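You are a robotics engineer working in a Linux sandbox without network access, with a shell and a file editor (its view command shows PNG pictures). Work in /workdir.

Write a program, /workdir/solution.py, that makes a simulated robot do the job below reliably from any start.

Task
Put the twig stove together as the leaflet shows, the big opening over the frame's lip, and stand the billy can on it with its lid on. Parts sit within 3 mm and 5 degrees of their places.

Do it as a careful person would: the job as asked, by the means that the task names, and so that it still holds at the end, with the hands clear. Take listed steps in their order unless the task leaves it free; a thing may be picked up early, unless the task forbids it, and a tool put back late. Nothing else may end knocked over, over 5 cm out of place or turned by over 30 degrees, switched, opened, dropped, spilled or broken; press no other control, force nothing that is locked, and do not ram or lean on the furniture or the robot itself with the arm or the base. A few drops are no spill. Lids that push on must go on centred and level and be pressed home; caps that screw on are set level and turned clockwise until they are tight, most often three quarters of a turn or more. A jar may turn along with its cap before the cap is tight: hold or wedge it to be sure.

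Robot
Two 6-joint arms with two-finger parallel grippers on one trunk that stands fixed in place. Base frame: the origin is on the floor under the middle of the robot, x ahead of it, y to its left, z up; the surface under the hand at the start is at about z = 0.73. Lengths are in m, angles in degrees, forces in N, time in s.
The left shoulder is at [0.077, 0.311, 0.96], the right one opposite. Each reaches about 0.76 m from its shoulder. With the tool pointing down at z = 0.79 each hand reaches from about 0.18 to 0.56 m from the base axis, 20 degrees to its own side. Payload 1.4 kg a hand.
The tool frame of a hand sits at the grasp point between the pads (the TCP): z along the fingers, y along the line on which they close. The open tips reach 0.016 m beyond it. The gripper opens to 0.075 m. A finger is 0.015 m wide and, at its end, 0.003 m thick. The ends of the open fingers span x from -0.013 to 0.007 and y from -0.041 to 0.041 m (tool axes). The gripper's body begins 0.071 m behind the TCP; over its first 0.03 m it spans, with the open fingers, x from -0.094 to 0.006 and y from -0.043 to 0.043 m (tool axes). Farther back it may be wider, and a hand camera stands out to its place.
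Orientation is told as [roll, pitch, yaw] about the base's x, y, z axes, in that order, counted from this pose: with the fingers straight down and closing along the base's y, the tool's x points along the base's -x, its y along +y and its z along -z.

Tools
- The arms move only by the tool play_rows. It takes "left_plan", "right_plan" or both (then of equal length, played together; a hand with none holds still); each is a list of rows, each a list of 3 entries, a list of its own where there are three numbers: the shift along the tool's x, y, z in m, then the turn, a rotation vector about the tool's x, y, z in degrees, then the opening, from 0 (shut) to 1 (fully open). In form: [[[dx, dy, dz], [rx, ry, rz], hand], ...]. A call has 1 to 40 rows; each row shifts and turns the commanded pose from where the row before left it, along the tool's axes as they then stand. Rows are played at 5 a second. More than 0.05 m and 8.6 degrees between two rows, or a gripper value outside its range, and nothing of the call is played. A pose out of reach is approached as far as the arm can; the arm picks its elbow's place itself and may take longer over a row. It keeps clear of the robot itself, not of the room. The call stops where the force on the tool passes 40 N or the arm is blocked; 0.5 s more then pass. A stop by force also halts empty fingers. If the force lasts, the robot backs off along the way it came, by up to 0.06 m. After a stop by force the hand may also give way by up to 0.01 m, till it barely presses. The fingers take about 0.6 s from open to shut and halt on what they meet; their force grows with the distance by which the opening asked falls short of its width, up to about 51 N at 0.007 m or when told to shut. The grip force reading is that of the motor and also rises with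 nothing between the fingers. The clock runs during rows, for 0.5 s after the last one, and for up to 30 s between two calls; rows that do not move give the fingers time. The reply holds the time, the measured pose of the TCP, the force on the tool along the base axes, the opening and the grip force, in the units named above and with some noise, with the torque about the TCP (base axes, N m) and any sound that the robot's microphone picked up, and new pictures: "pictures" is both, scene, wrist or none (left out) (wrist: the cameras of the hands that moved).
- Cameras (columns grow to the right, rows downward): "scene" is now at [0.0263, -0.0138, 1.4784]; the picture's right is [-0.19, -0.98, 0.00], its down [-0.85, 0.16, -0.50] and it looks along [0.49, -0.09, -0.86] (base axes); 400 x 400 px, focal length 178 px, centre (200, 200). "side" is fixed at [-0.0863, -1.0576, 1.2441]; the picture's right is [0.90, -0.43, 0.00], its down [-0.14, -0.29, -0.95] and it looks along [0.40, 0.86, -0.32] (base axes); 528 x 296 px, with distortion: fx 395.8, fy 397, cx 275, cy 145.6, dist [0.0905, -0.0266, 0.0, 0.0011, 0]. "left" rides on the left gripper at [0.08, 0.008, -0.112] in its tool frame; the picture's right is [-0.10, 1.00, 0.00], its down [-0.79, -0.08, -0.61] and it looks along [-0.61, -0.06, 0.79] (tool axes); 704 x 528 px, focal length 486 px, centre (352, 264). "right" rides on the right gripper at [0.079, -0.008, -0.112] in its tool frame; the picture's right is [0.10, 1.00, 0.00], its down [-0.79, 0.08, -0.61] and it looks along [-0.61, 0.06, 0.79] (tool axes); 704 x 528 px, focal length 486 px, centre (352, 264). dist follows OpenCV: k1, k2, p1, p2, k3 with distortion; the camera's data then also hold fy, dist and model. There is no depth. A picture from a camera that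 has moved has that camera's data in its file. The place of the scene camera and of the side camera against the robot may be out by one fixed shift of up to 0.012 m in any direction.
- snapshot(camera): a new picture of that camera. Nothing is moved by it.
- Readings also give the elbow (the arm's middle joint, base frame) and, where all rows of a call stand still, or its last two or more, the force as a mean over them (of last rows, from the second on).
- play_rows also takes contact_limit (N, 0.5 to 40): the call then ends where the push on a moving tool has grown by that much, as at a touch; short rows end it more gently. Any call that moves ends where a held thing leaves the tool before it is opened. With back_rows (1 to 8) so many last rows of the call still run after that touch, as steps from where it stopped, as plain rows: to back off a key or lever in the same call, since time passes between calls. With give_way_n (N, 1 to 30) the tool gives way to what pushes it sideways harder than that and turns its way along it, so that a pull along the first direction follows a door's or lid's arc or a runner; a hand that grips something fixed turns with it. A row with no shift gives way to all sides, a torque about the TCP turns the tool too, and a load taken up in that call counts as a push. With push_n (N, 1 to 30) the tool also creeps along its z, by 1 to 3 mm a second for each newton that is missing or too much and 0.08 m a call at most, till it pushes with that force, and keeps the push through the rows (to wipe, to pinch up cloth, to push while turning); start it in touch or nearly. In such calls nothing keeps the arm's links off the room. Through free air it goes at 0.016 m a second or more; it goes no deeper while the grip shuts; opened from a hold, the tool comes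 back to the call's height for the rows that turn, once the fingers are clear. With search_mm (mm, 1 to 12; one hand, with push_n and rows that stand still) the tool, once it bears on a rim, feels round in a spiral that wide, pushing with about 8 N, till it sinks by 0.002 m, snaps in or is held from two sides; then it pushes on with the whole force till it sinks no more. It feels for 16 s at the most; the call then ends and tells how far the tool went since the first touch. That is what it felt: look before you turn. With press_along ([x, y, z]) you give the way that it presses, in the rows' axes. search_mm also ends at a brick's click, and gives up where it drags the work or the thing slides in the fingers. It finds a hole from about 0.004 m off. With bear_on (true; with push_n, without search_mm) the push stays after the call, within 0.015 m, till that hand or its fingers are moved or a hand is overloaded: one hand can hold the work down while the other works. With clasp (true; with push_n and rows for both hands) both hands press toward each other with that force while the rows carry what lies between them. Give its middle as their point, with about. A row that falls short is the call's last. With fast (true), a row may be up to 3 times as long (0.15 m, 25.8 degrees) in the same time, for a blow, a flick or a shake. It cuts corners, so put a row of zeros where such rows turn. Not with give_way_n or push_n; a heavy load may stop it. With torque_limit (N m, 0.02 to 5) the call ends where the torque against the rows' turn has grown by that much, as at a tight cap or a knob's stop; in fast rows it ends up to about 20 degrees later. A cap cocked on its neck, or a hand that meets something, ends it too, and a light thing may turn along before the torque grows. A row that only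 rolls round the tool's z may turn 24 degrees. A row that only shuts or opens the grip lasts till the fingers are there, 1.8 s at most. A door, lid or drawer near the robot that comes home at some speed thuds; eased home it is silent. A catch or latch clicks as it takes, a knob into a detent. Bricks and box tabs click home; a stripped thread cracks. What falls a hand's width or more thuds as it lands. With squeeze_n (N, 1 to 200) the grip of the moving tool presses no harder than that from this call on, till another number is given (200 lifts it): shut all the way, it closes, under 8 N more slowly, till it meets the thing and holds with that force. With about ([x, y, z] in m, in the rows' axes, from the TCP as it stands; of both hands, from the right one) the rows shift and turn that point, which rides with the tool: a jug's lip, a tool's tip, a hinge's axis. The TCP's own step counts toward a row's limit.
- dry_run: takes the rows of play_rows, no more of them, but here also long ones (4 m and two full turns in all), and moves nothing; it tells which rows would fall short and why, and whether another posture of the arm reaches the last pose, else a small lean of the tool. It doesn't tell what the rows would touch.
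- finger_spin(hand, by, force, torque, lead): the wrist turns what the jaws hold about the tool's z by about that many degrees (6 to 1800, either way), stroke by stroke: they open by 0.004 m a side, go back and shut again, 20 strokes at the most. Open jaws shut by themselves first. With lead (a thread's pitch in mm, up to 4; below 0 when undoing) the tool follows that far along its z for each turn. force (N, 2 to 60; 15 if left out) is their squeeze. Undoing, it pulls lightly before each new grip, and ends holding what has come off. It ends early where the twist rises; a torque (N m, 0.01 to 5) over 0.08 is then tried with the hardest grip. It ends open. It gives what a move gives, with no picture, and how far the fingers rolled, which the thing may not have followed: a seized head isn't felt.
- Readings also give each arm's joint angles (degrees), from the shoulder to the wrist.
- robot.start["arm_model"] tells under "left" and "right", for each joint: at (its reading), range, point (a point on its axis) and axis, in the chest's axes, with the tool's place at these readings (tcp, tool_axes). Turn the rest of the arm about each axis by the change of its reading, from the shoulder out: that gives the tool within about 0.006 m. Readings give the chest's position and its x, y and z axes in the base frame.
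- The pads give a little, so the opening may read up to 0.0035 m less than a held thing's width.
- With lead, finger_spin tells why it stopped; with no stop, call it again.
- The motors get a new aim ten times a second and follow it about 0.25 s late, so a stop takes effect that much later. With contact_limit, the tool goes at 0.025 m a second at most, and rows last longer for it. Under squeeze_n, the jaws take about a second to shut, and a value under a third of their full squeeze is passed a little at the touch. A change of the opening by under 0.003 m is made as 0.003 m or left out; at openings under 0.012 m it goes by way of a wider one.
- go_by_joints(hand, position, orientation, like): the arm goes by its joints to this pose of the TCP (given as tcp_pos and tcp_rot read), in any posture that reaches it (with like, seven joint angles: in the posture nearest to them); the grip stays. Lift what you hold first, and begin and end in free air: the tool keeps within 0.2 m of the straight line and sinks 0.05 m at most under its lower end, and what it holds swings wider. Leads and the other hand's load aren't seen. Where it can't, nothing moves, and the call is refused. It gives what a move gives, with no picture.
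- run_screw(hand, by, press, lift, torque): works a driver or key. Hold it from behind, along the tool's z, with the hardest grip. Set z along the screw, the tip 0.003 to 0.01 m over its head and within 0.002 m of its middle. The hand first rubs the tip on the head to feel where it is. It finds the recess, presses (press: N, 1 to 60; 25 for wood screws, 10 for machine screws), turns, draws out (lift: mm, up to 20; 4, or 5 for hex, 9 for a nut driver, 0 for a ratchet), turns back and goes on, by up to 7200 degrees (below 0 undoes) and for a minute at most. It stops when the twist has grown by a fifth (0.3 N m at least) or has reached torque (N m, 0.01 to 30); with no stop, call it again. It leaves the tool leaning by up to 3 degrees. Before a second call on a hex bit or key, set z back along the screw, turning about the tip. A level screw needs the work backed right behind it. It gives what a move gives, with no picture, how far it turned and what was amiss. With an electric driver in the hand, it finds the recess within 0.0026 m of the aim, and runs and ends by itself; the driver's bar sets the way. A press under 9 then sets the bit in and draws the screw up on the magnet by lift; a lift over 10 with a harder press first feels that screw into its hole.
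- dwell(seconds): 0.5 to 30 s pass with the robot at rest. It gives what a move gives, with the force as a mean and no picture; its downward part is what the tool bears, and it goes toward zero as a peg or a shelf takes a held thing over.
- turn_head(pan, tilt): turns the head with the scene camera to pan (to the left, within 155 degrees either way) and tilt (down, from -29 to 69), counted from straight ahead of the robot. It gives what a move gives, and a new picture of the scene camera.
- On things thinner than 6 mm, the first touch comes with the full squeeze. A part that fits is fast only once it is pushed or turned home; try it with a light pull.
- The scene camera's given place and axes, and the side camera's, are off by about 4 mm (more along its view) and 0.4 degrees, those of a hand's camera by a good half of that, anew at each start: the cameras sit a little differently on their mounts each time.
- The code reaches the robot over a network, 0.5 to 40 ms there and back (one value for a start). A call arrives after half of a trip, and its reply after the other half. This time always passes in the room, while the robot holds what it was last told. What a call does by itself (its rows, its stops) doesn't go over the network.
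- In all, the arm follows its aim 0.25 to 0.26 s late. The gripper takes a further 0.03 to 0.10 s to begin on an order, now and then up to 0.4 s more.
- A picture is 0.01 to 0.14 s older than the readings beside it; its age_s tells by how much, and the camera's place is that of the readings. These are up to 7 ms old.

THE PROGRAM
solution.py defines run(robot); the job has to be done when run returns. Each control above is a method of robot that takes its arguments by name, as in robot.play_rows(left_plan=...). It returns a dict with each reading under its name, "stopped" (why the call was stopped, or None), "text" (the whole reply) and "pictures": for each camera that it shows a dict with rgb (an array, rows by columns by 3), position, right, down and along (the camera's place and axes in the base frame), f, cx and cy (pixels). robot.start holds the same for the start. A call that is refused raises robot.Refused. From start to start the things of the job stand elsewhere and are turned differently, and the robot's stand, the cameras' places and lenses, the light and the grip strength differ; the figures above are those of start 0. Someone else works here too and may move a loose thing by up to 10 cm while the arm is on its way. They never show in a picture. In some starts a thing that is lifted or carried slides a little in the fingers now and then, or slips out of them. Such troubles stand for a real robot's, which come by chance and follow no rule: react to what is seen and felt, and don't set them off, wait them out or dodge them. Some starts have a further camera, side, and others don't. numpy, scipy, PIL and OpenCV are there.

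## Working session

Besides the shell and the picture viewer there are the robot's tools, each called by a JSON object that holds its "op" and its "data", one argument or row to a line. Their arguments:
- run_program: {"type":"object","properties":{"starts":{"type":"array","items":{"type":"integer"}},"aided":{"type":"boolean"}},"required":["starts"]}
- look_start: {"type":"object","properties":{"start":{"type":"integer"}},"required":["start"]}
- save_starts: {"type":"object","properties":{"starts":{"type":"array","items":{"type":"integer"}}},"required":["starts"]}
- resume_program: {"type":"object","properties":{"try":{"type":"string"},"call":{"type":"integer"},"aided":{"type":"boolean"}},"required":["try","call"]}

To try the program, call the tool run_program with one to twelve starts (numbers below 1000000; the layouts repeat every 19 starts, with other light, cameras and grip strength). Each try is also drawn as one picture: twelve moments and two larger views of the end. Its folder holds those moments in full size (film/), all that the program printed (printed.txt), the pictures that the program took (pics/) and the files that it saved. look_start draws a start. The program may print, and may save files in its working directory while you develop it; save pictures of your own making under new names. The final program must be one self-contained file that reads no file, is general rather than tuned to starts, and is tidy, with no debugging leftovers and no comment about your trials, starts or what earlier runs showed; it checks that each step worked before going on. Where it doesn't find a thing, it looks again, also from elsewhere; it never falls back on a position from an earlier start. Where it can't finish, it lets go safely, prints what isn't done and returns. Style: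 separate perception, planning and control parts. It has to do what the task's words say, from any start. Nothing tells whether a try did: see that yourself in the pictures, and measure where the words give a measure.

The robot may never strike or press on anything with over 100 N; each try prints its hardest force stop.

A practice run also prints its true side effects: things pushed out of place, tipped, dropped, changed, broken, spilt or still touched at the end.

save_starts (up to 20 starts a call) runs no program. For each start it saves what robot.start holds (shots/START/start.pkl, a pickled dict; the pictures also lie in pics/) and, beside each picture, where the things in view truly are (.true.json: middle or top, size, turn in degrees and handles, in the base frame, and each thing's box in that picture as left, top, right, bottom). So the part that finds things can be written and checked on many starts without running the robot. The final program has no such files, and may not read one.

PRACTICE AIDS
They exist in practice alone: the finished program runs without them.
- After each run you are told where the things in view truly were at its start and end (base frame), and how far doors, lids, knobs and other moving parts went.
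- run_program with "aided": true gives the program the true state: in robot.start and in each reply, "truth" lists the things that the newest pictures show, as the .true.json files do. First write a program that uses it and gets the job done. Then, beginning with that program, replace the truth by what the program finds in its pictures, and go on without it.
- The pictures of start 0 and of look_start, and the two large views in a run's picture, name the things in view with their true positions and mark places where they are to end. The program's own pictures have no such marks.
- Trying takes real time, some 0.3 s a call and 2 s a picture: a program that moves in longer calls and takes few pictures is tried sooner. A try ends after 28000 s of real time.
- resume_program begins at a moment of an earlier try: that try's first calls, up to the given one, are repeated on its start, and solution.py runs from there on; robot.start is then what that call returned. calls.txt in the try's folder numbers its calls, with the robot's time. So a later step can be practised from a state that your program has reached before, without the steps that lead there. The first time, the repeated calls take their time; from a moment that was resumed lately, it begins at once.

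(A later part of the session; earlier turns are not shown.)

{"op": "run_program", "data": {
  "starts": [15,16,5,3,4,6,7,9],
  "aided": true
}}

```text
start 15: the program ran to its end; ended at 990 s after 492 calls; force stops 0; side effects: none; picture: runs/020_start15/film.png
truly, at the start (base frame, m): stove frame middle [0.64, -0.028, 0.78], turned -71.0 degrees; fire grate middle [0.543, -0.188, 0.749], turned -83.0 degrees; feed plate middle [0.409, 0.166, 0.786], turned -73.0 degrees; vent plate middle [0.456, 0.181, 0.786], turned -73.0 degrees; vent plate middle [0.504, 0.195, 0.786], turned -73.0 degrees; vent plate middle [0.552, 0.21, 0.786], turned -73.0 degrees; pot bar middle [0.456, 0.008, 0.747], turned -98.0 degrees; pot bar middle [0.497, 0.003, 0.747], turned -98.0 degrees; billy can middle [0.662, -0.198, 0.764], turned -89.0 degrees; billy lid middle [0.397, -0.282, 0.745], turned 20.0 degrees; flower head middle [0.407, 0.475, 0.738], turned -86.0 degrees; flower head middle [0.407, 0.41, 0.738], turned -95.0 degrees; bar rest middle [0.476, 0.005, 0.738], turned -98.0 degrees; flower head middle [0.47, 0.475, 0.738], turned 93.0 degrees; flower head middle [0.47, 0.41, 0.738], turned -86.0 degrees; cell tray middle [0.455, 0.615, 0.739], turned -92.0 degrees
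truly, at the end (base frame, m): stove frame middle [0.552, 0.047, 0.78], turned 24.0 degrees; fire grate middle [0.546, 0.063, 0.761], turned 22.0 degrees; feed plate middle [0.566, 0.015, 0.792], turned -156.0 degrees; vent plate middle [0.592, 0.085, 0.792], turned -66.0 degrees; vent plate middle [0.525, 0.111, 0.792], turned 24.0 degrees; vent plate middle [0.497, 0.042, 0.792], turned -66.0 degrees; pot bar middle [0.536, 0.086, 0.843], turned 24.0 degrees; pot bar middle [0.555, 0.042, 0.843], turned -156.0 degrees; billy can middle [0.564, 0.071, 0.892], turned 24.0 degrees; billy lid middle [0.546, 0.062, 0.934], turned 43.0 degrees; flower head middle [0.47, 0.41, 0.738], turned -86.0 degrees; flower head middle [0.47, 0.475, 0.738], turned 93.0 degrees; flower head middle [0.533, 0.475, 0.738], turned -95.0 degrees; cell tray middle [0.455, 0.615, 0.739], turned -92.0 degrees; plate holder middle [0.48, 0.187, 0.741], turned -73.0 degrees; drier end middle [0.642, 0.392, 0.828], turned -90.0 degrees
lder:0.90n142 d0.1,0.0
1645    = err [ 1.1  0.  14.4] [ 0.2  0.1 -0. ] TRUE [ 1.7 -0.4 15. ] yaw 20 tilt 0 [0, 0]
1650    settle 4 moves -> 0.3
1652   sink from [-0.2  0.1 11. ] to 4: 2.6,-1.3,9.6/3.6 -1.0,0.1,2.8/1.7
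1652   seat left lid  at[ 0.  0. 61.]
1653    sink from [-1.   0.1  2.8] to 3: 0.2,0.6,2.0/0.6
1654    #137 l frame*:0.73n134 d1.2,0.1 | can:0.72n134 d0.2,0.1 | lid:0.65n129 d0.1,0.0
1657    #138 r frame*:0.83n953 d0.3,0.0 | can:0.93n172 d0.2,0.0 | lid:0.66n164 d1.3,1.7 | holder:0.88n143 d0.2,0.0
1657    = err [ 0.2 -0.2  1.5] [ 0.6 -1.4  0. ] TRUE [0.8 0.  3. ] yaw 19 tilt 0 [0, 0]
1660   bed True [ 0.1 -0.1  0.4]
1662   #139 r frame*:0.78n1064 d0.1,0.0 | can:0.83n132 d0.1,0.1 | lid:0.80n174 d1.0,1.0 | holder:0.88n144 d0.1,0.0
1662   = err [ 0.2 -0.6 -0.2] [ 0.1  0.3 -0. ] TRUE [ 0.4 -0.9  0. ] yaw 19 tilt 0 [0, 0]
1663  inspect
1677   #140 l frame*:0.80n1352 d0.9,0.1 | frame:0.90n317 d0.3,0.0 | can:0.95n94 d0.4,0.5 | lid:0.75n151 d0.6,0.5 | bar:0.92n51 d0.1,0.2 | bar:0.91n84 d0.1,0.2 | holder:0.87n106 d0.3,0.0 | rest:0.85n112 d0.0,0.0
1681   #141 r frame*:0.74n1407 d0.5,0.0 | frame:0.89n327 d0.5,0.1 | can:0.78n135 d0.7,0.3 | lid:0.81n90 d0.4,0.1 | bar:0.89n55 d0.2,0.6 | bar:0.90n60 d0.0,0.0 | holder:0.95n104 d0.0,0.0 | rest:0.97n106 d0.1,0.0
1685   #142 l frame*:0.80n1347 d0.0,0.0 | frame:0.89n314 d0.0,0.0 | can:0.94n95 d0.0,0.1 | lid:0.82n131 d0.1,0.0 | bar:0.96n51 d0.1,0.0 | bar:0.90n84 d0.1,0.0 | holder:0.81n108 d0.1,0.0 | rest:0.86n112 d0.0,0.0
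1688   #143 r frame*:0.75n1397 d0.0,0.0 | frame:0.93n350 d0.0,0.0 | can:0.83n131 d0.1,0.2 | lid:0.78n98 d0.0,0.0 | bar:0.87n56 d0.1,0.1 | bar:0.89n60 d0.0,0.0 | holder:0.95n104 d0.0,0.0 | rest:0.98n106 d0.1,0.0
1688   = err [ 1.2 -0.3  0.3] [-0.1  0.   0.2] TRUE [ 1.  -0.9  0.2] yaw -2 tilt 0 
1688   = err [-0.1 -0.1  0.3] [ 0.3  0.1 -0. ] TRUE [0.4 0.  0. ] yaw 0 tilt 0 
1688   = err [ 0.4 -0.2 -0.1] [ 0.1 -0.   0. ] TRUE [-1.4  0.6  0. ] yaw 0 tilt 0 
1688   = err [-0.4 -0.2 -0.2] [-0.1  0.2 -0.1] TRUE [ 0.2 -0.3  0. ] yaw 0 tilt 0 
1688   = err [ 0.3 -0.1  0.1] [-0.  -0.1  0. ] TRUE [-0.2 -0.9  0. ] yaw 0 tilt 0 
1688   = err [ 0.1  0.3 -0.4] [ 0.4  0.3 -0.2] TRUE [ 0.7  0.2 -0. ] yaw 0 tilt 0 
1688   = err [-1.  -0.7 -0.2] [-0.1 -0.2  0.1] TRUE [ 1.2  0.1 -0. ] yaw 0 tilt 0 
1688   = err [ 0.1 -0.6  0. ] [ 0.2 -0.2  0.1] TRUE [ 0.2 -1.   0. ] yaw 0 tilt 0 [0, 0]
1688   = err [ 0.7 -0.7 -0.5] [ 0.   0.1 -0. ] TRUE [ 0.4 -0.9  0. ] yaw 19 tilt 0 [0, 0]
1689  leave
The stove is built.
1696  end

start 16: the program ran to its end; ended at 1188 s after 568 calls; force stops 0; side effects: none; picture: runs/020_start16/film.png
truly, at the start (base frame, m): stove frame middle [0.648, 0.09, 0.78], turned -84.0 degrees; fire grate middle [0.478, -0.074, 0.749], turned -50.0 degrees; feed plate middle [0.446, 0.271, 0.786], turned -83.0 degrees; vent plate middle [0.495, 0.277, 0.786], turned -83.0 degrees; vent plate middle [0.545, 0.283, 0.786], turned -83.0 degrees; vent plate middle [0.595, 0.289, 0.786], turned -83.0 degrees; pot bar middle [0.414, 0.115, 0.747], turned -102.0 degrees; pot bar middle [0.455, 0.106, 0.747], turned -102.0 degrees; billy can middle [0.671, -0.091, 0.764], turned -136.0 degrees; billy lid middle [0.509, -0.219, 0.745], turned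 87.0 degrees; flower head middle [0.407, 0.51, 0.738], turned -95.0 degrees; flower head middle [0.407, 0.575, 0.738], turned -86.0 degrees; flower head middle [0.47, 0.51, 0.738], turned -86.0 degrees; flower head middle [0.47, 0.575, 0.738], turned 93.0 degrees; flower head middle [0.533, 0.51, 0.738], turned 93.0 degrees; flower head middle [0.533, 0.575, 0.738], turned -95.0 degrees
truly, at the end (base frame, m): stove frame middle [0.582, 0.072, 0.78], turned 110.0 degrees; fire grate middle [0.566, 0.066, 0.761], turned 110.0 degrees; feed plate middle [0.614, 0.084, 0.792], turned -70.0 degrees; vent plate middle [0.583, 0.017, 0.792], turned 20.0 degrees; vent plate middle [0.548, 0.115, 0.792], turned 20.0 degrees; vent plate middle [0.517, 0.049, 0.792], turned -70.0 degrees; pot bar middle [0.543, 0.058, 0.843], turned -70.0 degrees; pot bar middle [0.588, 0.074, 0.843], turned -70.0 degrees; billy can middle [0.558, 0.084, 0.892], turned 111.0 degrees; billy lid middle [0.564, 0.066, 0.934], turned 81.0 degrees; plate holder middle [0.515, 0.266, 0.741], turned -74.0 degrees; drier end middle [0.642, 0.492, 0.828], turned -90.0 degrees; drier end middle [0.642, 0.548, 0.828], turned 90.0 degrees; bar rest middle [0.432, 0.112, 0.738], turned -102.0 degrees; cell tray middle [0.455, 0.715, 0.739], turned -92.0 degrees; end holder middle [0.642, 0.52, 0.743], turned -90.0 degrees
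1660    #132 r frame*:0.84n1166 d0.3,0.0 | can:0.86n215 d0.2,0.2 | lid:0.75n201 d0.3,0.1 | holder:0.85n49 d0.1,0.0 | rest:0.87n71 d0.1,0.0
1660    = err [ 0.4  0.  18.7] [-0.3 -0.2 -0. ] TRUE [ 0.6  0.2 19. ] yaw -90 tilt 0 [0, 1]
1668    settle 6 moves -> 0.7
1670   sink from [-0.3  0.6 11.8] to 4: -0.2,0.0,7.1/0.3 -1.1,0.4,0.6/-1.8
1670   seat left lid  at[ 0.  0. 61.]
1670    sink from [-1.1  0.4  0.6] to 3:
1672    #133 l frame*:0.91n88 d0.6,0.1 | can:0.92n88 d0.5,0.3 | lid:0.76n128 d0.1,0.1
1674    #134 r frame*:0.85n1107 d0.3,0.0 | can:0.88n161 d0.2,0.1 | lid:0.79n170 d0.2,0.1 | holder:0.89n44 d0.2,0.0 | rest:0.87n71 d0.0,0.0
1674    = err [-0.9  0.5  1.4] [-0.1  0.   0. ] TRUE [-1.5  0.9  2. ] yaw -90 tilt 0 [0, 1]
1679   bed True [-0.4  0.2  0.4]
1680   #135 l frame*:0.81n108 d0.3,0.0 | lid:0.81n107 d0.3,0.1
1683   #136 r frame*:0.81n1282 d0.3,0.0 | can:0.79n145 d0.3,0.0 | lid:0.82n175 d0.8,0.0 | holder:0.88n44 d0.1,0.0 | rest:0.89n72 d0.1,0.0
1683   = err [-1.1  0.2  0.1] [-0.1  0.1  0. ] TRUE [-1.5  0.9  0. ] yaw -90 tilt 0 [0, 1]
1683  inspect
1693   #137 l frame*:0.70n914 d0.4,0.0 | frame:0.89n245 d0.5,0.2 | can:0.76n143 d1.8,0.6 | bar:0.82n44 d0.4,2.2 | bar:0.85n103 d1.0,0.8
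1696   #138 r frame*:0.79n1183 d1.4,0.1 | frame:0.86n333 d0.6,0.1 | can:0.87n149 d0.7,0.4 | lid:0.88n54 d1.0,1.9 | bar:0.72n55 d0.8,0.9 | bar:0.95n99 d0.2,0.9 | rest:0.95n86 d0.1,0.0
1699   #139 l frame*:0.72n906 d0.0,0.0 | frame:0.89n245 d0.0,0.0 | can:0.73n143 d0.1,0.1 | bar:0.82n44 d0.1,0.1 | bar:0.83n103 d0.1,0.2
1703   #140 r frame*:0.80n1171 d0.0,0.0 | frame:0.89n333 d0.1,0.0 | can:0.85n139 d0.1,0.2 | lid:0.90n62 d0.1,0.1 | bar:0.74n60 d0.1,0.3 | bar:0.88n99 d0.1,0.1 | rest:0.95n86 d0.1,0.0
1703   = err [0.8 0.6 0.1] [0.  0.  0.2] TRUE [-0.2 -0.9  0.2] yaw 0 tilt 0 
1703   = err [0.5 0.1 1.2] [-0.2 -0.2  0. ] TRUE [-0.6  1.1  0. ] yaw 0 tilt 0 
1703   = err [-0.3 -0.1 -0. ] [ 0.1  0.1 -0. ] TRUE [-0.8 -0.   0. ] yaw 0 tilt 0 
1703   = err [-0.5 -0.1  0.2] [ 0.1  0.2 -0.1] TRUE [ 0.1 -0.   0. ] yaw 0 tilt 0 
1703   = err [ 0.2 -0.2 -0. ] [-0.1  0.   0. ] TRUE [ 0.3 -0.2  0. ] yaw 0 tilt 0 
1703   = err [-0.4 -0.5  0. ] [ 0.1  0.1 -0.1] TRUE [-0.2 -0.3  0. ] yaw 0 tilt 1 
1703   = err [-0.5 -0.3  0.2] [-0.  -0.   0.2] TRUE [ 0.2 -0.6  0. ] yaw 0 tilt 0 
1703   = err [-1.4  0.5  0.3] [-0.4  0.1  0.6] TRUE [-1.   0.1  0. ] yaw 1 tilt 0 [0, 1]
1703   = err [-1.4  0.1  1.2] [-0.2 -1.8 -0. ] TRUE [1.5 0.8 0. ] yaw -30 tilt 0 [0, 1]
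1703  leave
The stove is built.
1711  end

start 5: the program ran to its end; ended at 815 s after 417 calls; force stops 0; side effects: none; picture: runs/020_start5/film.png
truly, at the start (base frame, m): stove frame middle [0.578, -0.038, 0.78], turned 129.0 degrees; fire grate middle [0.401, -0.109, 0.749], turned -88.0 degrees; feed plate middle [0.481, 0.231, 0.786], turned -80.0 degrees; vent plate middle [0.53, 0.24, 0.786], turned -80.0 degrees; vent plate middle [0.579, 0.249, 0.786], turned -80.0 degrees; vent plate middle [0.629, 0.258, 0.786], turned -80.0 degrees; pot bar middle [0.349, 0.046, 0.747], turned -96.0 degrees; pot bar middle [0.391, 0.042, 0.747], turned -96.0 degrees; billy can middle [0.554, -0.241, 0.764], turned -106.0 degrees; billy lid middle [0.406, -0.257, 0.745], turned 93.0 degrees; flower head middle [0.357, 0.46, 0.738], turned -95.0 degrees; flower head middle [0.357, 0.525, 0.738], turned -86.0 degrees; flower head middle [0.42, 0.46, 0.738], turned -86.0 degrees; flower head middle [0.42, 0.525, 0.738], turned 93.0 degrees; bar rest middle [0.37, 0.044, 0.738], turned -96.0 degrees; flower head middle [0.483, 0.46, 0.738], turned 93.0 degrees
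truly, at the end (base frame, m): stove frame middle [0.515, 0.035, 0.78], turned 104.0 degrees; fire grate middle [0.498, 0.032, 0.761], turned -76.0 degrees; feed plate middle [0.549, 0.043, 0.792], turned -76.0 degrees; vent plate middle [0.485, 0.081, 0.792], turned 14.0 degrees; vent plate middle [0.511, -0.019, 0.792], turned 14.0 degrees; vent plate middle [0.448, 0.018, 0.792], turned -76.0 degrees; pot bar middle [0.522, 0.038, 0.843], turned -76.0 degrees; pot bar middle [0.475, 0.025, 0.843], turned -75.0 degrees; billy can middle [0.491, 0.052, 0.892], turned 108.0 degrees; billy lid middle [0.497, 0.031, 0.934], turned -161.0 degrees; flower head middle [0.357, 0.46, 0.738], turned -95.0 degrees; flower head middle [0.357, 0.525, 0.738], turned -86.0 degrees; flower head middle [0.42, 0.46, 0.738], turned -86.0 degrees; flower head middle [0.42, 0.525, 0.738], turned 93.0 degrees; flower head middle [0.483, 0.525, 0.738], turned -95.0 degrees; drier end middle [0.592, 0.442, 0.828], turned -90.0 degrees
,0.2 | lid:0.65n149 d0.1,0.1 | holder:0.95n43 d0.4,0.0
1325    = err [-1.1  1.9 14.5] [ 0.4  0.2 -0. ] TRUE [-0.4  0.5 14. ] yaw -89 tilt 0 [0, 0]
1328    settle 2 moves -> 0.5
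1331   sink from [ 0.5  0.1 10.6] to 4: -0.2,0.2,4.1/-1.5 -0.0,1.3,4.7/0.5 0.2,-0.5,3.4/1.2
1331   seat right lid  at[ 0.  0. 61.]
1332    sink from [ 0.2 -0.5  3.4] to 3: -0.5,0.9,1.2/-0.2
1335    #123 l frame*:0.80n1123 d0.2,0.0 | can:0.82n173 d0.8,0.1 | lid:0.66n161 d0.9,0.5
1339    #124 r frame*:0.65n111 d0.3,0.0 | can:0.66n77 d0.8,0.1 | lid:0.66n124 d1.1,0.9 | holder:0.97n49 d0.8,0.1
1339    = err [-0.3  0.3  0.6] [ 0.7  0.1 -0. ] TRUE [-0.4  0.5  1. ] yaw -89 tilt 0 [0, 0]
1343   bed True [-0.1  0.1  0.2]
1344   #125 l frame*:0.77n1279 d0.1,0.0 | can:0.62n184 d0.4,0.1 | lid:0.79n174 d0.7,0.5
1346   #126 r frame*:0.69n169 d0.9,0.1 | can:0.61/0.59n49 d0.8,0.0 | lid:0.71n125 d0.5,0.1
1346   = err [-0.1  0.5 -0.4] [ 0.   0.2 -0. ] TRUE [-1.3  0.8  0. ] yaw -89 tilt 0 [0, 0]
1346  inspect
1359   #127 l frame*:0.77n1346 d1.4,0.1 | frame:0.82n302 d0.9,0.2 | can:0.83n157 d0.4,0.7 | lid:0.75n118 d0.7,0.4 | bar:0.91n55 d0.0,0.0 | bar:0.88n55 d0.0,0.0 | holder:1.00n40 d0.2,0.0 | rest:0.98n98 d0.1,0.0
1361   #128 r frame*:0.69n878 d1.0,0.1 | frame:0.79n233 d0.3,0.0 | can:0.74n129 d0.8,0.7 | bar:0.75n108 d0.1,1.8 | bar:0.76n46 d0.5,3.8 | rest:0.94n51 d0.3,0.1
1365   #129 l frame*:0.78n1327 d0.0,0.0 | frame:0.79n308 d0.1,0.0 | can:0.82n156 d0.1,0.1 | lid:0.79n117 d0.1,0.1 | bar:0.84n56 d0.0,0.0 | bar:0.79n55 d0.0,0.0 | holder:1.00n40 d0.1,0.0 | rest:0.94n99 d0.0,0.0
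1368   #130 r frame*:0.70n868 d0.0,0.0 | frame:0.79n232 d0.1,0.0 | can:0.81n131 d0.2,0.2 | bar:0.76n112 d0.2,0.5 | bar:0.80n46 d0.1,0.2 | rest:0.94n52 d0.1,0.0
1368   = err [ 0.3 -0.3  0.5] [-0.1 -0.1  0.2] TRUE [ 1.2 -0.8  0.2] yaw 0 tilt 0 
1368   = err [ 0.2 -0.3 -0.1] [0. 0. 0.] TRUE [-0.   0.1  0. ] yaw 0 tilt 0 
1368   = err [-0.2 -0.2  0.2] [ 0.   0.  -0.2] TRUE [1.1 0.6 0. ] yaw 0 tilt 0 
1368   = err [0.3 0.2 0.5] [ 0.3 -0.  -0.2] TRUE [0.3 0.9 0. ] yaw 0 tilt 0 
1368   = err [ 0.2 -0.1  0.1] [-0.   0.1 -0.1] TRUE [-0.5 -0.9  0. ] yaw 0 tilt 0 
1368   = err [ 0.  -0.2  0.1] [2.1 0.4 0.5] TRUE [-0.  -0.8  0. ] yaw 1 tilt 0 
1368   = err [ 1.2 -0.8 -0.2] [ 4.  -0.2  0.5] TRUE [ 1.2 -1.5  0. ] yaw 0 tilt 0 
1368   = err [1.7 0.2 0.8] [-0.6 -1.2  3.5] TRUE [ 1.9 -0.3  0. ] yaw 4 tilt 0 [0, 0]
1368   = err [-0.2  0.3 -0.2] [ 0.5  1.  -0. ] TRUE [-1.3  0.8  0. ] yaw -89 tilt 0 [0, 0]
1368  leave
The stove is built.
1376  end

start 3: the program ran to its end; ended at 800 s after 425 calls; force stops 0; side effects: none; picture: runs/020_start3/film.png
truly, at the start (base frame, m): stove frame middle [0.527, 0.087, 0.78], turned -88.0 degrees; fire grate middle [0.358, -0.127, 0.749], turned 48.0 degrees; feed plate middle [0.407, 0.263, 0.786], turned -101.0 degrees; vent plate middle [0.456, 0.254, 0.786], turned -101.0 degrees; vent plate middle [0.505, 0.245, 0.786], turned -101.0 degrees; vent plate middle [0.554, 0.236, 0.786], turned -101.0 degrees; pot bar middle [0.358, 0.068, 0.747], turned -64.0 degrees; pot bar middle [0.396, 0.086, 0.747], turned -64.0 degrees; billy can middle [0.568, -0.109, 0.764], turned 76.0 degrees; billy lid middle [0.371, -0.281, 0.745], turned 174.0 degrees; flower head middle [0.307, 0.525, 0.738], turned -86.0 degrees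; flower head middle [0.307, 0.46, 0.738], turned -95.0 degrees; flower head middle [0.37, 0.525, 0.738], turned 93.0 degrees; flower head middle [0.37, 0.46, 0.738], turned -86.0 degrees; bar rest middle [0.377, 0.077, 0.738], turned -64.0 degrees; flower head middle [0.433, 0.525, 0.738], turned -95.0 degrees
truly, at the end (base frame, m): stove frame middle [0.512, 0.088, 0.78], turned -75.0 degrees; fire grate middle [0.53, 0.094, 0.761], turned 105.0 degrees; feed plate middle [0.479, 0.079, 0.792], turned -75.0 degrees; vent plate middle [0.516, 0.143, 0.792], turned -165.0 degrees; vent plate middle [0.58, 0.107, 0.792], turned 105.0 degrees; vent plate middle [0.543, 0.043, 0.792], turned -165.0 degrees; pot bar middle [0.553, 0.099, 0.843], turned -75.0 degrees; pot bar middle [0.506, 0.086, 0.843], turned -75.0 degrees; billy can middle [0.534, 0.073, 0.892], turned -75.0 degrees; billy lid middle [0.528, 0.094, 0.934], turned -103.0 degrees; flower head middle [0.307, 0.46, 0.738], turned -95.0 degrees; flower head middle [0.307, 0.525, 0.738], turned -86.0 degrees; flower head middle [0.37, 0.525, 0.738], turned 93.0 degrees; drier end middle [0.542, 0.442, 0.828], turned -90.0 degrees; drier end middle [0.542, 0.498, 0.828], turned 90.0 degrees; cell tray middle [0.355, 0.665, 0.739], turned -92.0 degrees
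 61.] 7.0
1261    settle 3 moves -> 1.1
1264    #124 l frame*:0.81n810 d0.2,0.0 | can:0.91n177 d0.2,0.1 | lid:0.64n174 d0.7,0.1
1266    #125 r frame*:0.80n129 d0.3,0.0 | can:0.83n129 d0.3,0.1 | lid:0.64n160 d0.1,0.0
1266    = err [-0.   0.3 18.3] [-0.   0.2  0. ] TRUE [ 0.1  1.7 19. ] yaw -8 tilt 0 [0, 2]
1272    settle 6 moves -> 1.5
1274   sink from [ 1.2  0.3 13.4] to 4: 0.1,-1.5,10.1/1.7 0.5,0.1,2.3/-1.1
1274   seat right lid  at[ 0.  0. 61.]
1274    sink from [0.5 0.1 2.3] to 3:
1277    #126 l frame*:0.84n690 d0.2,0.0 | can:0.80n123 d0.3,0.2 | lid:0.62n154 d1.4,0.3
1279    #127 r frame*:0.72n121 d0.1,0.0 | can:0.67n113 d0.2,0.1 | lid:0.75n133 d0.1,0.1
1279    = err [0.9 0.7 1.3] [ 0.2  0.  -0. ] TRUE [1.1 0.8 2. ] yaw -8 tilt 0 [0, 2]
1282   bed True [0.3 0.3 0.4]
1284   #128 l frame*:0.78n849 d0.3,0.0 | can:0.85n103 d0.1,0.2 | lid:0.80n175 d1.2,0.1
1284   = err [ 0.7  0.8 -0.5] [ 0.1 -0.1  0. ] TRUE [1.1 0.8 0. ] yaw -8 tilt 0 [0, 2]
1284  inspect
1299   #129 l frame*:0.87n1233 d2.1,0.2 | frame:0.89n495 d0.5,0.1 | can:0.88n132 d0.3,0.6 | lid:0.91n48 d0.8,0.5 | bar:0.85n104 d0.3,1.4 | bar:0.85n62 d0.3,0.4 | rest:0.98n46 d0.6,0.0
1301   #130 r frame*:0.74n970 d1.9,0.2 | frame:0.85n263 d1.1,0.2 | can:0.68n134 d1.3,1.7 | lid:0.77n50 d0.4,0.2 | bar:0.78n83 d0.1,0.4 | bar:0.68n67 d0.2,0.3 | holder:0.83n108 d0.1,0.0
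1305   #131 l frame*:0.87n1250 d0.0,0.0 | frame:0.89n496 d0.1,0.0 | can:0.94n136 d0.5,0.3 | lid:0.93n49 d0.2,0.0 | bar:0.76n105 d0.1,0.1 | bar:0.77n62 d0.1,0.1 | rest:0.98n46 d0.1,0.0
1308   #132 r frame*:0.74n974 d0.0,0.0 | frame:0.85n295 d0.0,0.0 | can:0.68n130 d0.1,0.2 | lid:0.89n43 d0.0,0.0 | bar:0.74n84 d0.1,0.2 | bar:0.75n68 d0.1,0.1 | holder:0.90n108 d0.1,0.0
1308   = err [ 1.1 -0.5  0.1] [-0.  -0.1  0. ] TRUE [-1.1  0.9  0.2] yaw 0 tilt 0 
1308   = err [-0.1  0.2 -0.3] [ 0.  -0.1  0.1] TRUE [0.3 0.5 0. ] yaw 0 tilt 0 
1308   = err [0.1 0.1 0.3] [-0.   0.   0.1] TRUE [ 0.8 -0.6  0. ] yaw 0 tilt 0 
1308   = err [ 0.4  0.1 -0.2] [ 0.  -0.1 -0.2] TRUE [-0.1 -0.1  0. ] yaw 0 tilt 0 
1308   = err [ 0.1 -0.2 -0.1] [-0.2 -0.1  0. ] TRUE [ 0.2 -0.2  0. ] yaw 0 tilt 0 
1308   = err [-0.2  0.2  0.1] [-2.2  0.1 -0.1] TRUE [ 0.4 -0.3  0. ] yaw 0 tilt 2 
1308   = err [-0.2  0.2  0.2] [-0.1 -0.1  0.4] TRUE [-0.   0.4  0. ] yaw 0 tilt 0 
1308   = err [ 0.4 -0.6 -0.1] [ 0.3 -0.4 -1.3] TRUE [-0.3 -0.6  0. ] yaw 0 tilt 0 [0, 2]
1308   = err [1.  0.7 0.2] [ 0.5 -0.4  0. ] TRUE [-1.3 -0.4  0. ] yaw -28 tilt 0 [0, 2]
1308  leave
The stove is built.
1314  end

start 4: the program ran to its end; ended at 1074 s after 601 calls; force stops 0; side effects: none; picture: runs/020_start4/film.png
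truly, at the start (base frame, m): stove frame middle [0.517, 0.102, 0.78], turned 98.0 degrees; fire grate middle [0.351, -0.074, 0.749], turned 7.0 degrees; feed plate middle [0.469, 0.298, 0.786], turned -80.0 degrees; vent plate middle [0.518, 0.306, 0.786], turned -80.0 degrees; vent plate middle [0.567, 0.315, 0.786], turned -80.0 degrees; vent plate middle [0.616, 0.323, 0.786], turned -80.0 degrees; pot bar middle [0.313, 0.094, 0.747], turned -112.0 degrees; pot bar middle [0.352, 0.078, 0.747], turned -112.0 degrees; billy can middle [0.572, -0.128, 0.764], turned 106.0 degrees; billy lid middle [0.344, -0.207, 0.745], turned -93.0 degrees; bar rest middle [0.332, 0.086, 0.738], turned -112.0 degrees; plate holder middle [0.545, 0.311, 0.741], turned -80.0 degrees; flower head middle [0.307, 0.51, 0.738], turned -95.0 degrees; drier end middle [0.542, 0.492, 0.828], turned -90.0 degrees; flower head middle [0.37, 0.51, 0.738], turned -86.0 degrees; flower head middle [0.433, 0.51, 0.738], turned 93.0 degrees
truly, at the end (base frame, m): stove frame middle [0.517, 0.102, 0.78], turned 98.0 degrees; fire grate middle [0.499, 0.099, 0.761], turned 98.0 degrees; feed plate middle [0.551, 0.107, 0.792], turned -82.0 degrees; vent plate middle [0.493, 0.151, 0.792], turned 8.0 degrees; vent plate middle [0.507, 0.048, 0.792], turned 8.0 degrees; vent plate middle [0.448, 0.092, 0.792], turned -82.0 degrees; pot bar middle [0.477, 0.096, 0.843], turned -82.0 degrees; pot bar middle [0.524, 0.102, 0.843], turned -82.0 degrees; billy can middle [0.497, 0.119, 0.892], turned 99.0 degrees; billy lid middle [0.5, 0.1, 0.934], turned -53.0 degrees; flower head middle [0.307, 0.51, 0.738], turned -95.0 degrees; flower head middle [0.37, 0.51, 0.738], turned -86.0 degrees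; flower head middle [0.307, 0.575, 0.738], turned -86.0 degrees; flower head middle [0.433, 0.51, 0.738], turned 93.0 degrees; flower head middle [0.37, 0.575, 0.738], turned 93.0 degrees; drier end middle [0.542, 0.492, 0.828], turned -90.0 degrees
.1,0.1
1706    #180 r frame*:0.88n1124 d0.1,0.0 | can:0.93n196 d0.1,0.0 | lid:0.77n190 d0.2,0.1 | holder:0.97n46 d0.3,0.0
1706    = err [-0.6  0.2 18.5] [ 0.1  0.  -0. ] TRUE [-0.   0.3 19. ] yaw 88 tilt 0 [0, 0]
1714    settle 6 moves -> 1.9
1715   sink from [-0.6  1.6  9. ] to 4: -0.6,1.1,1.6/-2.4
1715   seat left lid  at[ 0.  0. 61.]
1715    sink from [-0.6  1.1  1.6] to 3:
1716    #181 l frame*:0.84n116 d0.8,0.1 | can:0.76n91 d1.4,0.1 | lid:0.81n129 d0.0,0.1
1719    #182 r frame*:0.87n1072 d0.1,0.0 | can:0.90n141 d0.6,0.0 | lid:0.88n158 d0.3,0.1 | holder:0.95n46 d0.2,0.0
1719    = err [0.4 0.8 0.9] [ 0.3  0.1 -0. ] TRUE [0.6 1.1 2. ] yaw 88 tilt 0 [0, 0]
1723   bed True [0.1 0.3 0.3]
1724   #183 l frame*:0.83n129 d0.8,0.1 | lid:0.86n122 d1.2,0.3
1726   #184 r frame*:0.85n1215 d0.2,0.0 | can:0.87n133 d0.0,0.1 | lid:0.81n160 d0.2,0.1 | holder:0.82n45 d0.1,0.0
1726   = err [ 0.   0.8 -0.4] [-0.  -0.1 -0. ] TRUE [0.6 1.1 0. ] yaw 88 tilt 0 [0, 0]
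1727  inspect
1739   #185 l frame*:0.70n911 d1.8,0.2 | frame:0.87n272 d0.2,0.0 | can:0.80n131 d1.2,0.7 | lid:0.94n36 d1.2,0.3 | bar:0.96n46 d0.5,0.9 | bar:0.82n88 d0.4,0.2
1742   #186 r frame*:0.80n1528 d0.8,0.1 | frame:0.85n427 d0.5,0.0 | can:0.79n133 d0.8,0.4 | lid:0.75n104 d0.9,0.1 | bar:0.91n56 d0.4,0.7 | bar:0.81n60 d0.5,0.1 | holder:0.85n74 d0.2,0.0 | rest:0.97n102 d0.2,0.0
1745   #187 l frame*:0.71n930 d0.0,0.0 | frame:0.84n272 d0.3,0.1 | can:0.80n127 d0.2,0.1 | lid:0.94n36 d0.1,0.0 | bar:0.95n45 d0.1,0.1 | bar:0.80n89 d0.1,0.0
1748   #188 r frame*:0.80n1547 d0.0,0.0 | frame:0.87n435 d0.1,0.0 | can:0.83n133 d0.2,0.1 | lid:0.80n105 d0.1,0.0 | bar:0.91n56 d0.1,0.1 | bar:0.86n60 d0.1,0.0 | holder:0.81n73 d0.1,0.0 | rest:0.98n104 d0.1,0.0
1748   = err [-0.3 -0.1  0.4] [0.1 0.1 0. ] TRUE [-0.5  0.2  0.2] yaw 0 tilt 0 
1748   = err [-0.3 -0.2  0.2] [ 0.   0.  -0.1] TRUE [-1.1  0.1  0. ] yaw 0 tilt 0 
1748   = err [-0.2 -0.   0.4] [-0.1  0.  -0. ] TRUE [ 0.6 -0.1  0. ] yaw 0 tilt 0 
1748   = err [-0.  -0.1  0.2] [0.3 0.  0. ] TRUE [0.3 0.3 0. ] yaw 0 tilt 0 
1748   = err [ 0.2 -0.   0.2] [0.  0.2 0. ] TRUE [ 0.2 -0.4  0. ] yaw 0 tilt 0 
1748   = err [-0.8 -0.5  0.6] [-0.3  0.4 -0.2] TRUE [-1.  -0.9  0. ] yaw 0 tilt 0 
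1748   = err [ 0.1 -1.   0.3] [ 0.4  0.  -0.1] TRUE [-0.4 -1.6  0. ] yaw 0 tilt 0 
1748   = err [ 0.4 -0.2  0.3] [-0.1  0.   0.7] TRUE [-0.9 -0.9  0. ] yaw 1 tilt 0 [0, 0]
1748   = err [ 0.9  0.4 -0.1] [ 0.   0.2 -0. ] TRUE [1.3 0.  0. ] yaw 28 tilt 0 [0, 0]
1749  leave
The stove is built.
1754  end

start 6: the program ran to its end; ended at 1341 s after 909 calls; force stops 0; side effects: st bar0 is still touched; picture: runs/020_start6/film.png
truly, at the start (base frame, m): stove frame middle [0.532, -0.053, 0.78], turned -80.0 degrees; fire grate middle [0.375, -0.254, 0.749], turned 66.0 degrees; feed plate middle [0.474, 0.194, 0.786], turned -128.0 degrees; vent plate middle [0.513, 0.163, 0.786], turned -128.0 degrees; vent plate middle [0.552, 0.132, 0.786], turned -128.0 degrees; vent plate middle [0.592, 0.102, 0.786], turned -128.0 degrees; pot bar middle [0.354, -0.079, 0.747], turned -79.0 degrees; pot bar middle [0.395, -0.071, 0.747], turned -79.0 degrees; billy can middle [0.511, -0.249, 0.764], turned -91.0 degrees; billy lid middle [0.479, -0.394, 0.745], turned 77.0 degrees; flower head middle [0.307, 0.425, 0.738], turned -86.0 degrees; flower head middle [0.307, 0.36, 0.738], turned -95.0 degrees; flower head middle [0.37, 0.425, 0.738], turned 93.0 degrees; flower head middle [0.37, 0.36, 0.738], turned -86.0 degrees; bar rest middle [0.374, -0.075, 0.738], turned -79.0 degrees; cell tray middle [0.355, 0.565, 0.739], turned -92.0 degrees
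truly, at the end (base frame, m): stove frame middle [0.505, -0.05, 0.78], turned -105.0 degrees; fire grate middle [0.523, -0.055, 0.761], turned 75.0 degrees; feed plate middle [0.537, -0.004, 0.792], turned 165.0 degrees; vent plate middle [0.573, -0.069, 0.792], turned -105.0 degrees; vent plate middle [0.509, -0.105, 0.792], turned 165.0 degrees; vent plate middle [0.473, -0.042, 0.792], turned 75.0 degrees; pot bar middle [0.355, -0.077, 0.755], turned -79.0 degrees; pot bar middle [0.393, -0.071, 0.747], turned -79.0 degrees; billy can middle [0.511, -0.249, 0.764], turned -91.0 degrees; billy lid middle [0.479, -0.394, 0.745], turned 77.0 degrees; bar rest middle [0.373, -0.075, 0.738], turned -79.0 degrees; plate holder middle [0.525, 0.13, 0.741], turned -137.0 degrees; drier end middle [0.542, 0.342, 0.828], turned -90.0 degrees; stove leaflet middle [0.789, 0.024, 0.863], turned -93.0 degrees; flower head middle [0.433, 0.36, 0.738], turned 93.0 degrees; flower head middle [0.37, 0.36, 0.738], turned -86.0 degrees
 yaw 1 tilt 1 
2656      settle 2 moves -> 0.7
2660     sink from [ 0.6 -0.1 20.4] to 8: -0.6,2.3,13.5/-1.9 0.9,-1.7,10.0/-0.4 0.5,-1.3,7.9/0.9
2660     seat right pot bar  at[ 0. 21.  8.]
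2664      sink from [ 0.5 -1.3  7.9] to 3: 0.8,-1.1,7.6/6.3 1.5,-1.3,7.3/12.2
2666      #351 l rest*:0.53/0.52n262 d0.1,0.0 | rest:0.75n125 d0.4,0.1 | bar:0.78n86 d0.5,0.2 | frame*:0.73n1139 d0.1,0.0 | can:0.63n155 d0.2,0.0
2666      = err [ 1.1 -1.   7.2] [-0.1 -0.3  0. ] TRUE [ -0.7 -40.2  50.4] yaw 1 tilt 1 
2672      sink from [ 1.1 -1.   7.2] to 3: 0.8,-1.5,7.4/6.0 1.5,-1.3,7.2/11.8
2673      #352 l rest*:0.56/0.56n257 d0.1,0.0 | rest:0.81n125 d0.5,0.1 | bar:0.86n87 d0.2,0.2 | frame*:0.74n1138 d0.1,0.0 | can:0.70n157 d0.3,0.0
2673      = err [ 1.3 -1.2  7.3] [-0.1 -0.2 -0. ] TRUE [ -1.7 -40.   50.4] yaw 0 tilt 1 
2678      sink from [ 1.3 -1.2  7.3] to 3: 0.5,-2.2,7.4/6.0 1.1,-2.2,7.2/11.8
2680      #353 l rest*:0.55/0.56n257 d0.1,0.0 | rest:0.65n127 d0.9,0.1 | bar:0.92n109 d0.9,0.1 | frame*:0.77n1137 d0.1,0.0 | can:0.73n158 d0.3,0.0
2680      = err [ 1.1 -1.5  7.6] [-0.3 -0.1  0.1] TRUE [ -1.7 -40.   50.4] yaw 0 tilt 1 
2685      sink from [ 1.1 -1.5  7.6] to 3: 0.8,-1.9,7.8/6.5 1.0,-1.8,7.5/12.6
2687      #354 l rest*:0.55/0.55n257 d0.1,0.0 | rest:0.64n126 d0.6,0.1 | bar:0.86n98 d0.5,0.2 | frame*:0.75n1136 d0.1,0.0 | can:0.76n158 d0.2,0.0
2687      = err [ 1.1 -1.4  7.6] [-0.3 -0.1  0.2] TRUE [ -1.7 -40.   50.4] yaw 0 tilt 1 
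2692      sink from [ 1.1 -1.4  7.6] to 3: 0.7,-1.9,8.1/6.8 1.0,-1.9,7.8/13.2
2694      #355 l rest*:0.56/0.73n257 d1.2,0.2 | rest:0.84n128 d1.1,0.1 | bar:0.85n87 d0.2,0.1 | frame*:0.75n1136 d0.1,0.0 | can:0.76n158 d0.2,0.0
2694      = err [ 1.2 -2.   7.8] [-0.4 -0.1 -0. ] TRUE [ -1.7 -40.   50.4] yaw 0 tilt 1 
2699      sink from [ 1.2 -2.   7.8] to 3: 1.1,-2.3,8.1/6.8 1.0,-2.2,7.8/13.2
2701      #356 l rest*:0.56/0.55n257 d0.1,0.0 | rest:0.77n126 d0.5,0.0 | bar:0.88n112 d0.3,0.1 | frame*:0.73n1135 d0.1,0.0 | can:0.77n158 d0.3,0.0
2701      = err [ 1.2 -2.1  7.9] [-0.5 -0.   0.1] TRUE [ -1.5 -39.1  50.4] yaw 0 tilt 1 
2705      sink from [ 1.2 -2.1  7.9] to 3: 1.1,-2.2,8.3/6.9 1.1,-2.1,7.9/13.4
2707      #357 l rest*:0.57/0.73n257 d1.1,0.2 | rest:0.80n128 d1.2,0.2 | bar:0.83n113 d0.2,0.1 | frame*:0.72n1134 d0.1,0.0 | can:0.71n158 d0.2,0.0
2707      = err [ 1.2 -2.2  7.9] [-0.6 -0.1 -0. ] TRUE [ -1.5 -39.1  50.4] yaw 0 tilt 2 
Could not tidy up: the pot bar does not go down.
Not done; not in place: pot bar, pot bar, billy can, lid.
2707  end

start 7: the program ran to its end; ended at 760 s after 399 calls; force stops 0; side effects: none; picture: runs/020_start7/film.png
truly, at the start (base frame, m): stove frame middle [0.528, 0.004, 0.78], turned -146.0 degrees; fire grate middle [0.431, -0.194, 0.749], turned -66.0 degrees; feed plate middle [0.425, 0.195, 0.786], turned -87.0 degrees; vent plate middle [0.475, 0.198, 0.786], turned -87.0 degrees; vent plate middle [0.525, 0.2, 0.786], turned -87.0 degrees; vent plate middle [0.575, 0.203, 0.786], turned -87.0 degrees; pot bar middle [0.305, 0.003, 0.747], turned -79.0 degrees; pot bar middle [0.346, 0.012, 0.747], turned -79.0 degrees; billy can middle [0.589, -0.193, 0.764], turned 174.0 degrees; billy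 lid middle [0.44, -0.324, 0.745], turned 5.0 degrees; flower head middle [0.307, 0.475, 0.738], turned -86.0 degrees; flower head middle [0.307, 0.41, 0.738], turned -95.0 degrees; flower head middle [0.37, 0.475, 0.738], turned 93.0 degrees; flower head middle [0.37, 0.41, 0.738], turned -86.0 degrees; bar rest middle [0.325, 0.008, 0.738], turned -79.0 degrees; cell tray middle [0.355, 0.615, 0.739], turned -92.0 degrees
truly, at the end (base frame, m): stove frame middle [0.499, 0.008, 0.78], turned -122.0 degrees; fire grate middle [0.514, -0.002, 0.761], turned -122.0 degrees; feed plate middle [0.47, 0.025, 0.792], turned -122.0 degrees; vent plate middle [0.557, -0.03, 0.792], turned -122.0 degrees; vent plate middle [0.487, -0.046, 0.792], turned -32.0 degrees; vent plate middle [0.542, 0.042, 0.792], turned -32.0 degrees; pot bar middle [0.534, -0.014, 0.843], turned -122.0 degrees; pot bar middle [0.494, 0.011, 0.843], turned -122.0 degrees; billy can middle [0.503, -0.018, 0.892], turned -122.0 degrees; billy lid middle [0.514, -0.001, 0.934], turned 21.0 degrees; flower head middle [0.307, 0.41, 0.738], turned -95.0 degrees; flower head middle [0.307, 0.475, 0.738], turned -86.0 degrees; flower head middle [0.37, 0.41, 0.738], turned -86.0 degrees; flower head middle [0.37, 0.475, 0.738], turned 93.0 degrees; flower head middle [0.433, 0.41, 0.738], turned 93.0 degrees; flower head middle [0.433, 0.475, 0.738], turned -95.0 degrees
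me*:0.74n172 d0.2,0.0 | can:0.84n155 d0.2,0.0 | lid:0.66n146 d0.2,0.3 | holder:0.85n75 d0.1,0.0
1237    = err [-0.1  1.4 16.3] [ 0.1  0.1 -0. ] TRUE [-0.6  0.9 17. ] yaw 3 tilt 0 [0, 0]
1241    settle 2 moves -> 0.7
1243   sink from [-0.5  0.4 10.4] to 4: -0.5,0.0,5.7/0.3 -0.2,0.2,1.1/-1.3
1243   seat right lid  at[ 0.  0. 61.]
1243    sink from [-0.2  0.2  1.1] to 3:
1248    #115 l frame*:0.81n838 d0.2,0.0 | can:0.94n138 d0.3,0.1 | lid:0.65n162 d0.6,0.5
1252    #116 r frame*:0.80n91 d0.4,0.0 | can:0.82n85 d0.9,0.2 | lid:0.81n120 d0.1,0.3 | holder:0.99n71 d1.3,0.1
1252    = err [-0.8  0.3  1.3] [-0.1 -0.1 -0. ] TRUE [-0.9 -0.1  2. ] yaw 3 tilt 0 [0, 0]
1254   bed True [-0.3  0.1  0.4]
1257   #117 l frame*:0.77n975 d0.2,0.0 | can:0.88n128 d0.1,0.1 | lid:0.81n171 d1.1,0.1
1260   #118 r frame*:0.73n121 d0.6,0.1 | lid:0.80n118 d1.3,0.2 | holder:0.96n47 d0.2,0.0
1260   = err [-0.2  0.2 -0.8] [ 0.3 -0.2  0. ] TRUE [ 0.  -0.4  0. ] yaw 3 tilt 0 [0, 0]
1260  inspect
1276   #119 l frame*:0.83n1213 d2.1,0.2 | frame:0.86n447 d1.1,0.1 | can:0.79n154 d1.4,0.4 | bar:0.86n104 d0.4,0.6 | bar:0.81n48 d0.5,3.4 | holder:0.90n36 d0.7,0.2
1280   #120 r frame*:0.72n1302 d1.7,0.2 | frame:0.87n390 d1.1,0.1 | can:0.70n156 d0.9,0.1 | lid:0.83n109 d1.0,0.3 | bar:0.91n53 d0.5,0.4 | bar:0.90n68 d0.4,3.4 | holder:0.93n36 d0.4,0.1 | rest:0.89n131 d0.1,0.0
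1283   #121 l frame*:0.84n1214 d0.0,0.0 | frame:0.84n478 d0.1,0.0 | can:0.76n155 d0.2,0.0 | bar:0.88n106 d0.1,0.1 | bar:0.85n47 d0.0,0.0 | holder:0.90n36 d0.2,0.1
1287   #122 r frame*:0.81n1305 d0.0,0.0 | frame:0.84n388 d0.0,0.0 | can:0.82n132 d0.1,0.0 | lid:0.88n109 d0.4,0.1 | bar:0.90n54 d0.1,0.0 | bar:0.86n68 d0.1,0.2 | holder:0.94n35 d0.1,0.0 | rest:0.91n132 d0.0,0.0
1287   = err [-0.2 -0.4  0.4] [ 0. -0. -0.] TRUE [0.5 0.  0.2] yaw 0 tilt 0 
1287   = err [ 0.5 -0.2  0.1] [0.  0.1 0. ] TRUE [-0.4  0.4  0. ] yaw 0 tilt 0 
1287   = err [ 0.4 -0.2  0.3] [0.2 0.  0.1] TRUE [-1.5  0.7  0. ] yaw 0 tilt 0 
1287   = err [-0.2 -0.2  0.2] [-0.   0.1  0. ] TRUE [ 0.4 -0.2  0. ] yaw 0 tilt 0 
1287   = err [ 0.3 -0.   0.1] [-0.1  0.1  0.2] TRUE [1.  0.4 0. ] yaw 0 tilt 0 
1287   = err [ 0.2 -0.5 -0.1] [ 0.5 -0.1 -0.1] TRUE [0.1 0.2 0. ] yaw 0 tilt 0 
1287   = err [ 0.9  0.2 -0.2] [0.6 0.  0.1] TRUE [ 0.1 -0.7  0. ] yaw 0 tilt 0 
1287   = err [-0.8 -0.4 -0.1] [-0.1 -0.3 -0.3] TRUE [-0.6 -0.8  0. ] yaw 0 tilt 0 [0, 0]
1287   = err [-0.8 -0.2  0. ] [ 0.2 -0.4  0. ] TRUE [0.3 0.3 0. ] yaw -37 tilt 0 [0, 0]
1287  leave
The stove is built.
1293  end

start 9: the program ran to its end; ended at 660 s after 364 calls; force stops 0; side effects: none; picture: runs/020_start9/film.png
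truly, at the start (base frame, m): stove frame middle [0.499, -0.004, 0.78], turned -87.0 degrees; fire grate middle [0.356, -0.158, 0.749], turned 22.0 degrees; feed plate middle [0.408, 0.182, 0.786], turned -81.0 degrees; vent plate middle [0.458, 0.19, 0.786], turned -81.0 degrees; vent plate middle [0.507, 0.198, 0.786], turned -81.0 degrees; vent plate middle [0.556, 0.205, 0.786], turned -81.0 degrees; pot bar middle [0.305, 0.164, 0.747], turned -96.0 degrees; pot bar middle [0.346, 0.159, 0.747], turned -96.0 degrees; billy can middle [0.524, -0.159, 0.764], turned 18.0 degrees; billy lid middle [0.392, -0.325, 0.745], turned 114.0 degrees; flower head middle [0.307, 0.46, 0.738], turned -95.0 degrees; flower head middle [0.307, 0.525, 0.738], turned -86.0 degrees; flower head middle [0.37, 0.46, 0.738], turned -86.0 degrees; flower head middle [0.37, 0.525, 0.738], turned 93.0 degrees; flower head middle [0.433, 0.46, 0.738], turned 93.0 degrees; flower head middle [0.433, 0.525, 0.738], turned -95.0 degrees
truly, at the end (base frame, m): stove frame middle [0.499, -0.004, 0.78], turned -87.0 degrees; fire grate middle [0.518, -0.002, 0.761], turned 93.0 degrees; feed plate middle [0.465, -0.005, 0.792], turned -87.0 degrees; vent plate middle [0.514, 0.049, 0.792], turned 3.0 degrees; vent plate middle [0.569, 0.001, 0.792], turned -87.0 degrees; vent plate middle [0.52, -0.055, 0.792], turned 3.0 degrees; pot bar middle [0.492, -0.004, 0.843], turned -87.0 degrees; pot bar middle [0.541, -0.001, 0.843], turned -87.0 degrees; billy can middle [0.518, -0.022, 0.892], turned -87.0 degrees; billy lid middle [0.518, -0.002, 0.934], turned -133.0 degrees; flower head middle [0.307, 0.46, 0.738], turned -95.0 degrees; flower head middle [0.37, 0.46, 0.738], turned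 -86.0 degrees; flower head middle [0.307, 0.525, 0.738], turned -86.0 degrees; flower head middle [0.37, 0.525, 0.738], turned 93.0 degrees; flower head middle [0.433, 0.46, 0.738], turned 93.0 degrees; flower head middle [0.433, 0.525, 0.738], turned -95.0 degrees
0.0 | can:0.81n168 d0.8,0.4 | lid:0.70n138 d0.1,0.1 | holder:1.00n66 d0.8,0.1
1112    = err [-0.4 -0.  12.7] [ 0.2  0.2 -0. ] TRUE [-0.5  0.1 13. ] yaw -66 tilt 1 [0, 0]
1114    settle 1 moves -> 0.5
1116   sink from [0.1 0.1 9.9] to 4: 0.9,0.7,6.3/1.5 0.5,-0.2,2.0/0.7
1116   seat right lid  at[ 0.  0. 61.]
1116    sink from [ 0.5 -0.2  2. ] to 3:
1118    #100 l frame*:0.86n647 d0.1,0.0 | can:0.89n97 d0.2,0.0 | lid:0.65n153 d0.3,0.6
1121    #101 r frame*:0.77n152 d0.2,0.0 | can:0.79n127 d0.4,0.2 | lid:0.85n118 d0.1,0.3 | holder:1.00n63 d0.6,0.1
1121    = err [-0.  -0.7  1.8] [-0.2  0.1  0. ] TRUE [-0.5  0.1  3. ] yaw -66 tilt 0 [0, 0]
1124   bed True [-0.  -0.3  0.5]
1126   #102 l frame*:0.84n801 d0.2,0.0 | can:0.87n84 d0.3,0.4 | lid:0.81n153 d0.9,0.5
1128   #103 r frame*:0.78n148 d0.3,0.0 | lid:0.82n128 d0.9,0.2 | holder:1.00n59 d0.6,0.1
1128   = err [-0.1 -0.4 -0.3] [ 0.1 -0.1  0. ] TRUE [-0.9 -0.8  0. ] yaw -66 tilt 0 [0, 0]
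1129  inspect
1146   #104 l frame*:0.87n1249 d2.2,0.2 | frame:0.87n426 d1.5,0.1 | can:0.80n169 d0.7,0.6 | lid:0.84n186 d0.4,0.2 | bar:0.81n51 d0.3,1.0 | bar:0.88n108 d0.1,1.2
1151   #105 r frame*:0.82n1445 d0.6,0.1 | frame:0.81n372 d0.2,0.1 | can:0.84n187 d1.4,0.4 | lid:0.85n90 d0.7,0.1 | bar:0.89n58 d0.0,0.0 | bar:0.82n61 d0.0,0.0 | holder:0.87n101 d0.3,0.1 | rest:0.94n117 d0.5,0.1
1155   #106 l frame*:0.87n1307 d0.0,0.0 | frame:0.86n454 d0.0,0.0 | can:0.73n164 d3.4,0.8 | lid:0.96n127 d2.6,0.4 | bar:0.79n52 d0.0,0.3 | bar:0.85n116 d0.0,0.1
1159   #107 r frame*:0.74n1491 d0.0,0.0 | frame:0.82n373 d0.1,0.0 | can:0.71n184 d3.3,1.4 | lid:0.82n90 d1.6,0.3 | bar:0.86n58 d0.0,0.0 | bar:0.95n62 d0.0,0.0 | holder:0.89n101 d0.0,0.0 | rest:0.92n117 d0.1,0.0
1159   = err [ 0.7 -0.5  0.3] [-0.1 -0.  -0.1] TRUE [-1.   1.1  0.2] yaw 0 tilt 0 
1159   = err [-0.2 -0.2 -0.1] [-0.1 -0.  -0.1] TRUE [ 0.3 -0.   0. ] yaw 0 tilt 0 
1159   = err [-0.1 -0.4 -0.3] [-0.1 -0.   0. ] TRUE [ 0.2 -0.1  0. ] yaw 0 tilt 0 
1159   = err [-0.3 -0.3 -0. ] [ 0.1 -0.1  0. ] TRUE [ 1.3 -0.2  0. ] yaw 0 tilt 0 
1159   = err [-0.3 -0.4 -0.2] [-0.1 -0.1  0. ] TRUE [-0.8 -0.   0. ] yaw 0 tilt 0 
1159   = err [ 0.5 -0.1  0. ] [-0.3  0.   0. ] TRUE [-0.8  0.1  0. ] yaw 0 tilt 0 
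1159   = err [-0.1  0.8 -0.2] [ 0.7 -0.2 -0. ] TRUE [-0.4 -1.   0. ] yaw 0 tilt 0 
1159   = err [ 0.2 -0.4  1.8] [-0.6  0.  -0.9] TRUE [-1.5  0.   0. ] yaw 0 tilt 0 [0, 0]
1159   = err [ 0.2 -0.3 -1.9] [-0.3  0.3  0. ] TRUE [0.5 1.  0. ] yaw -46 tilt 0 [0, 0]
1159  leave
The stove is built.
1166  end
```

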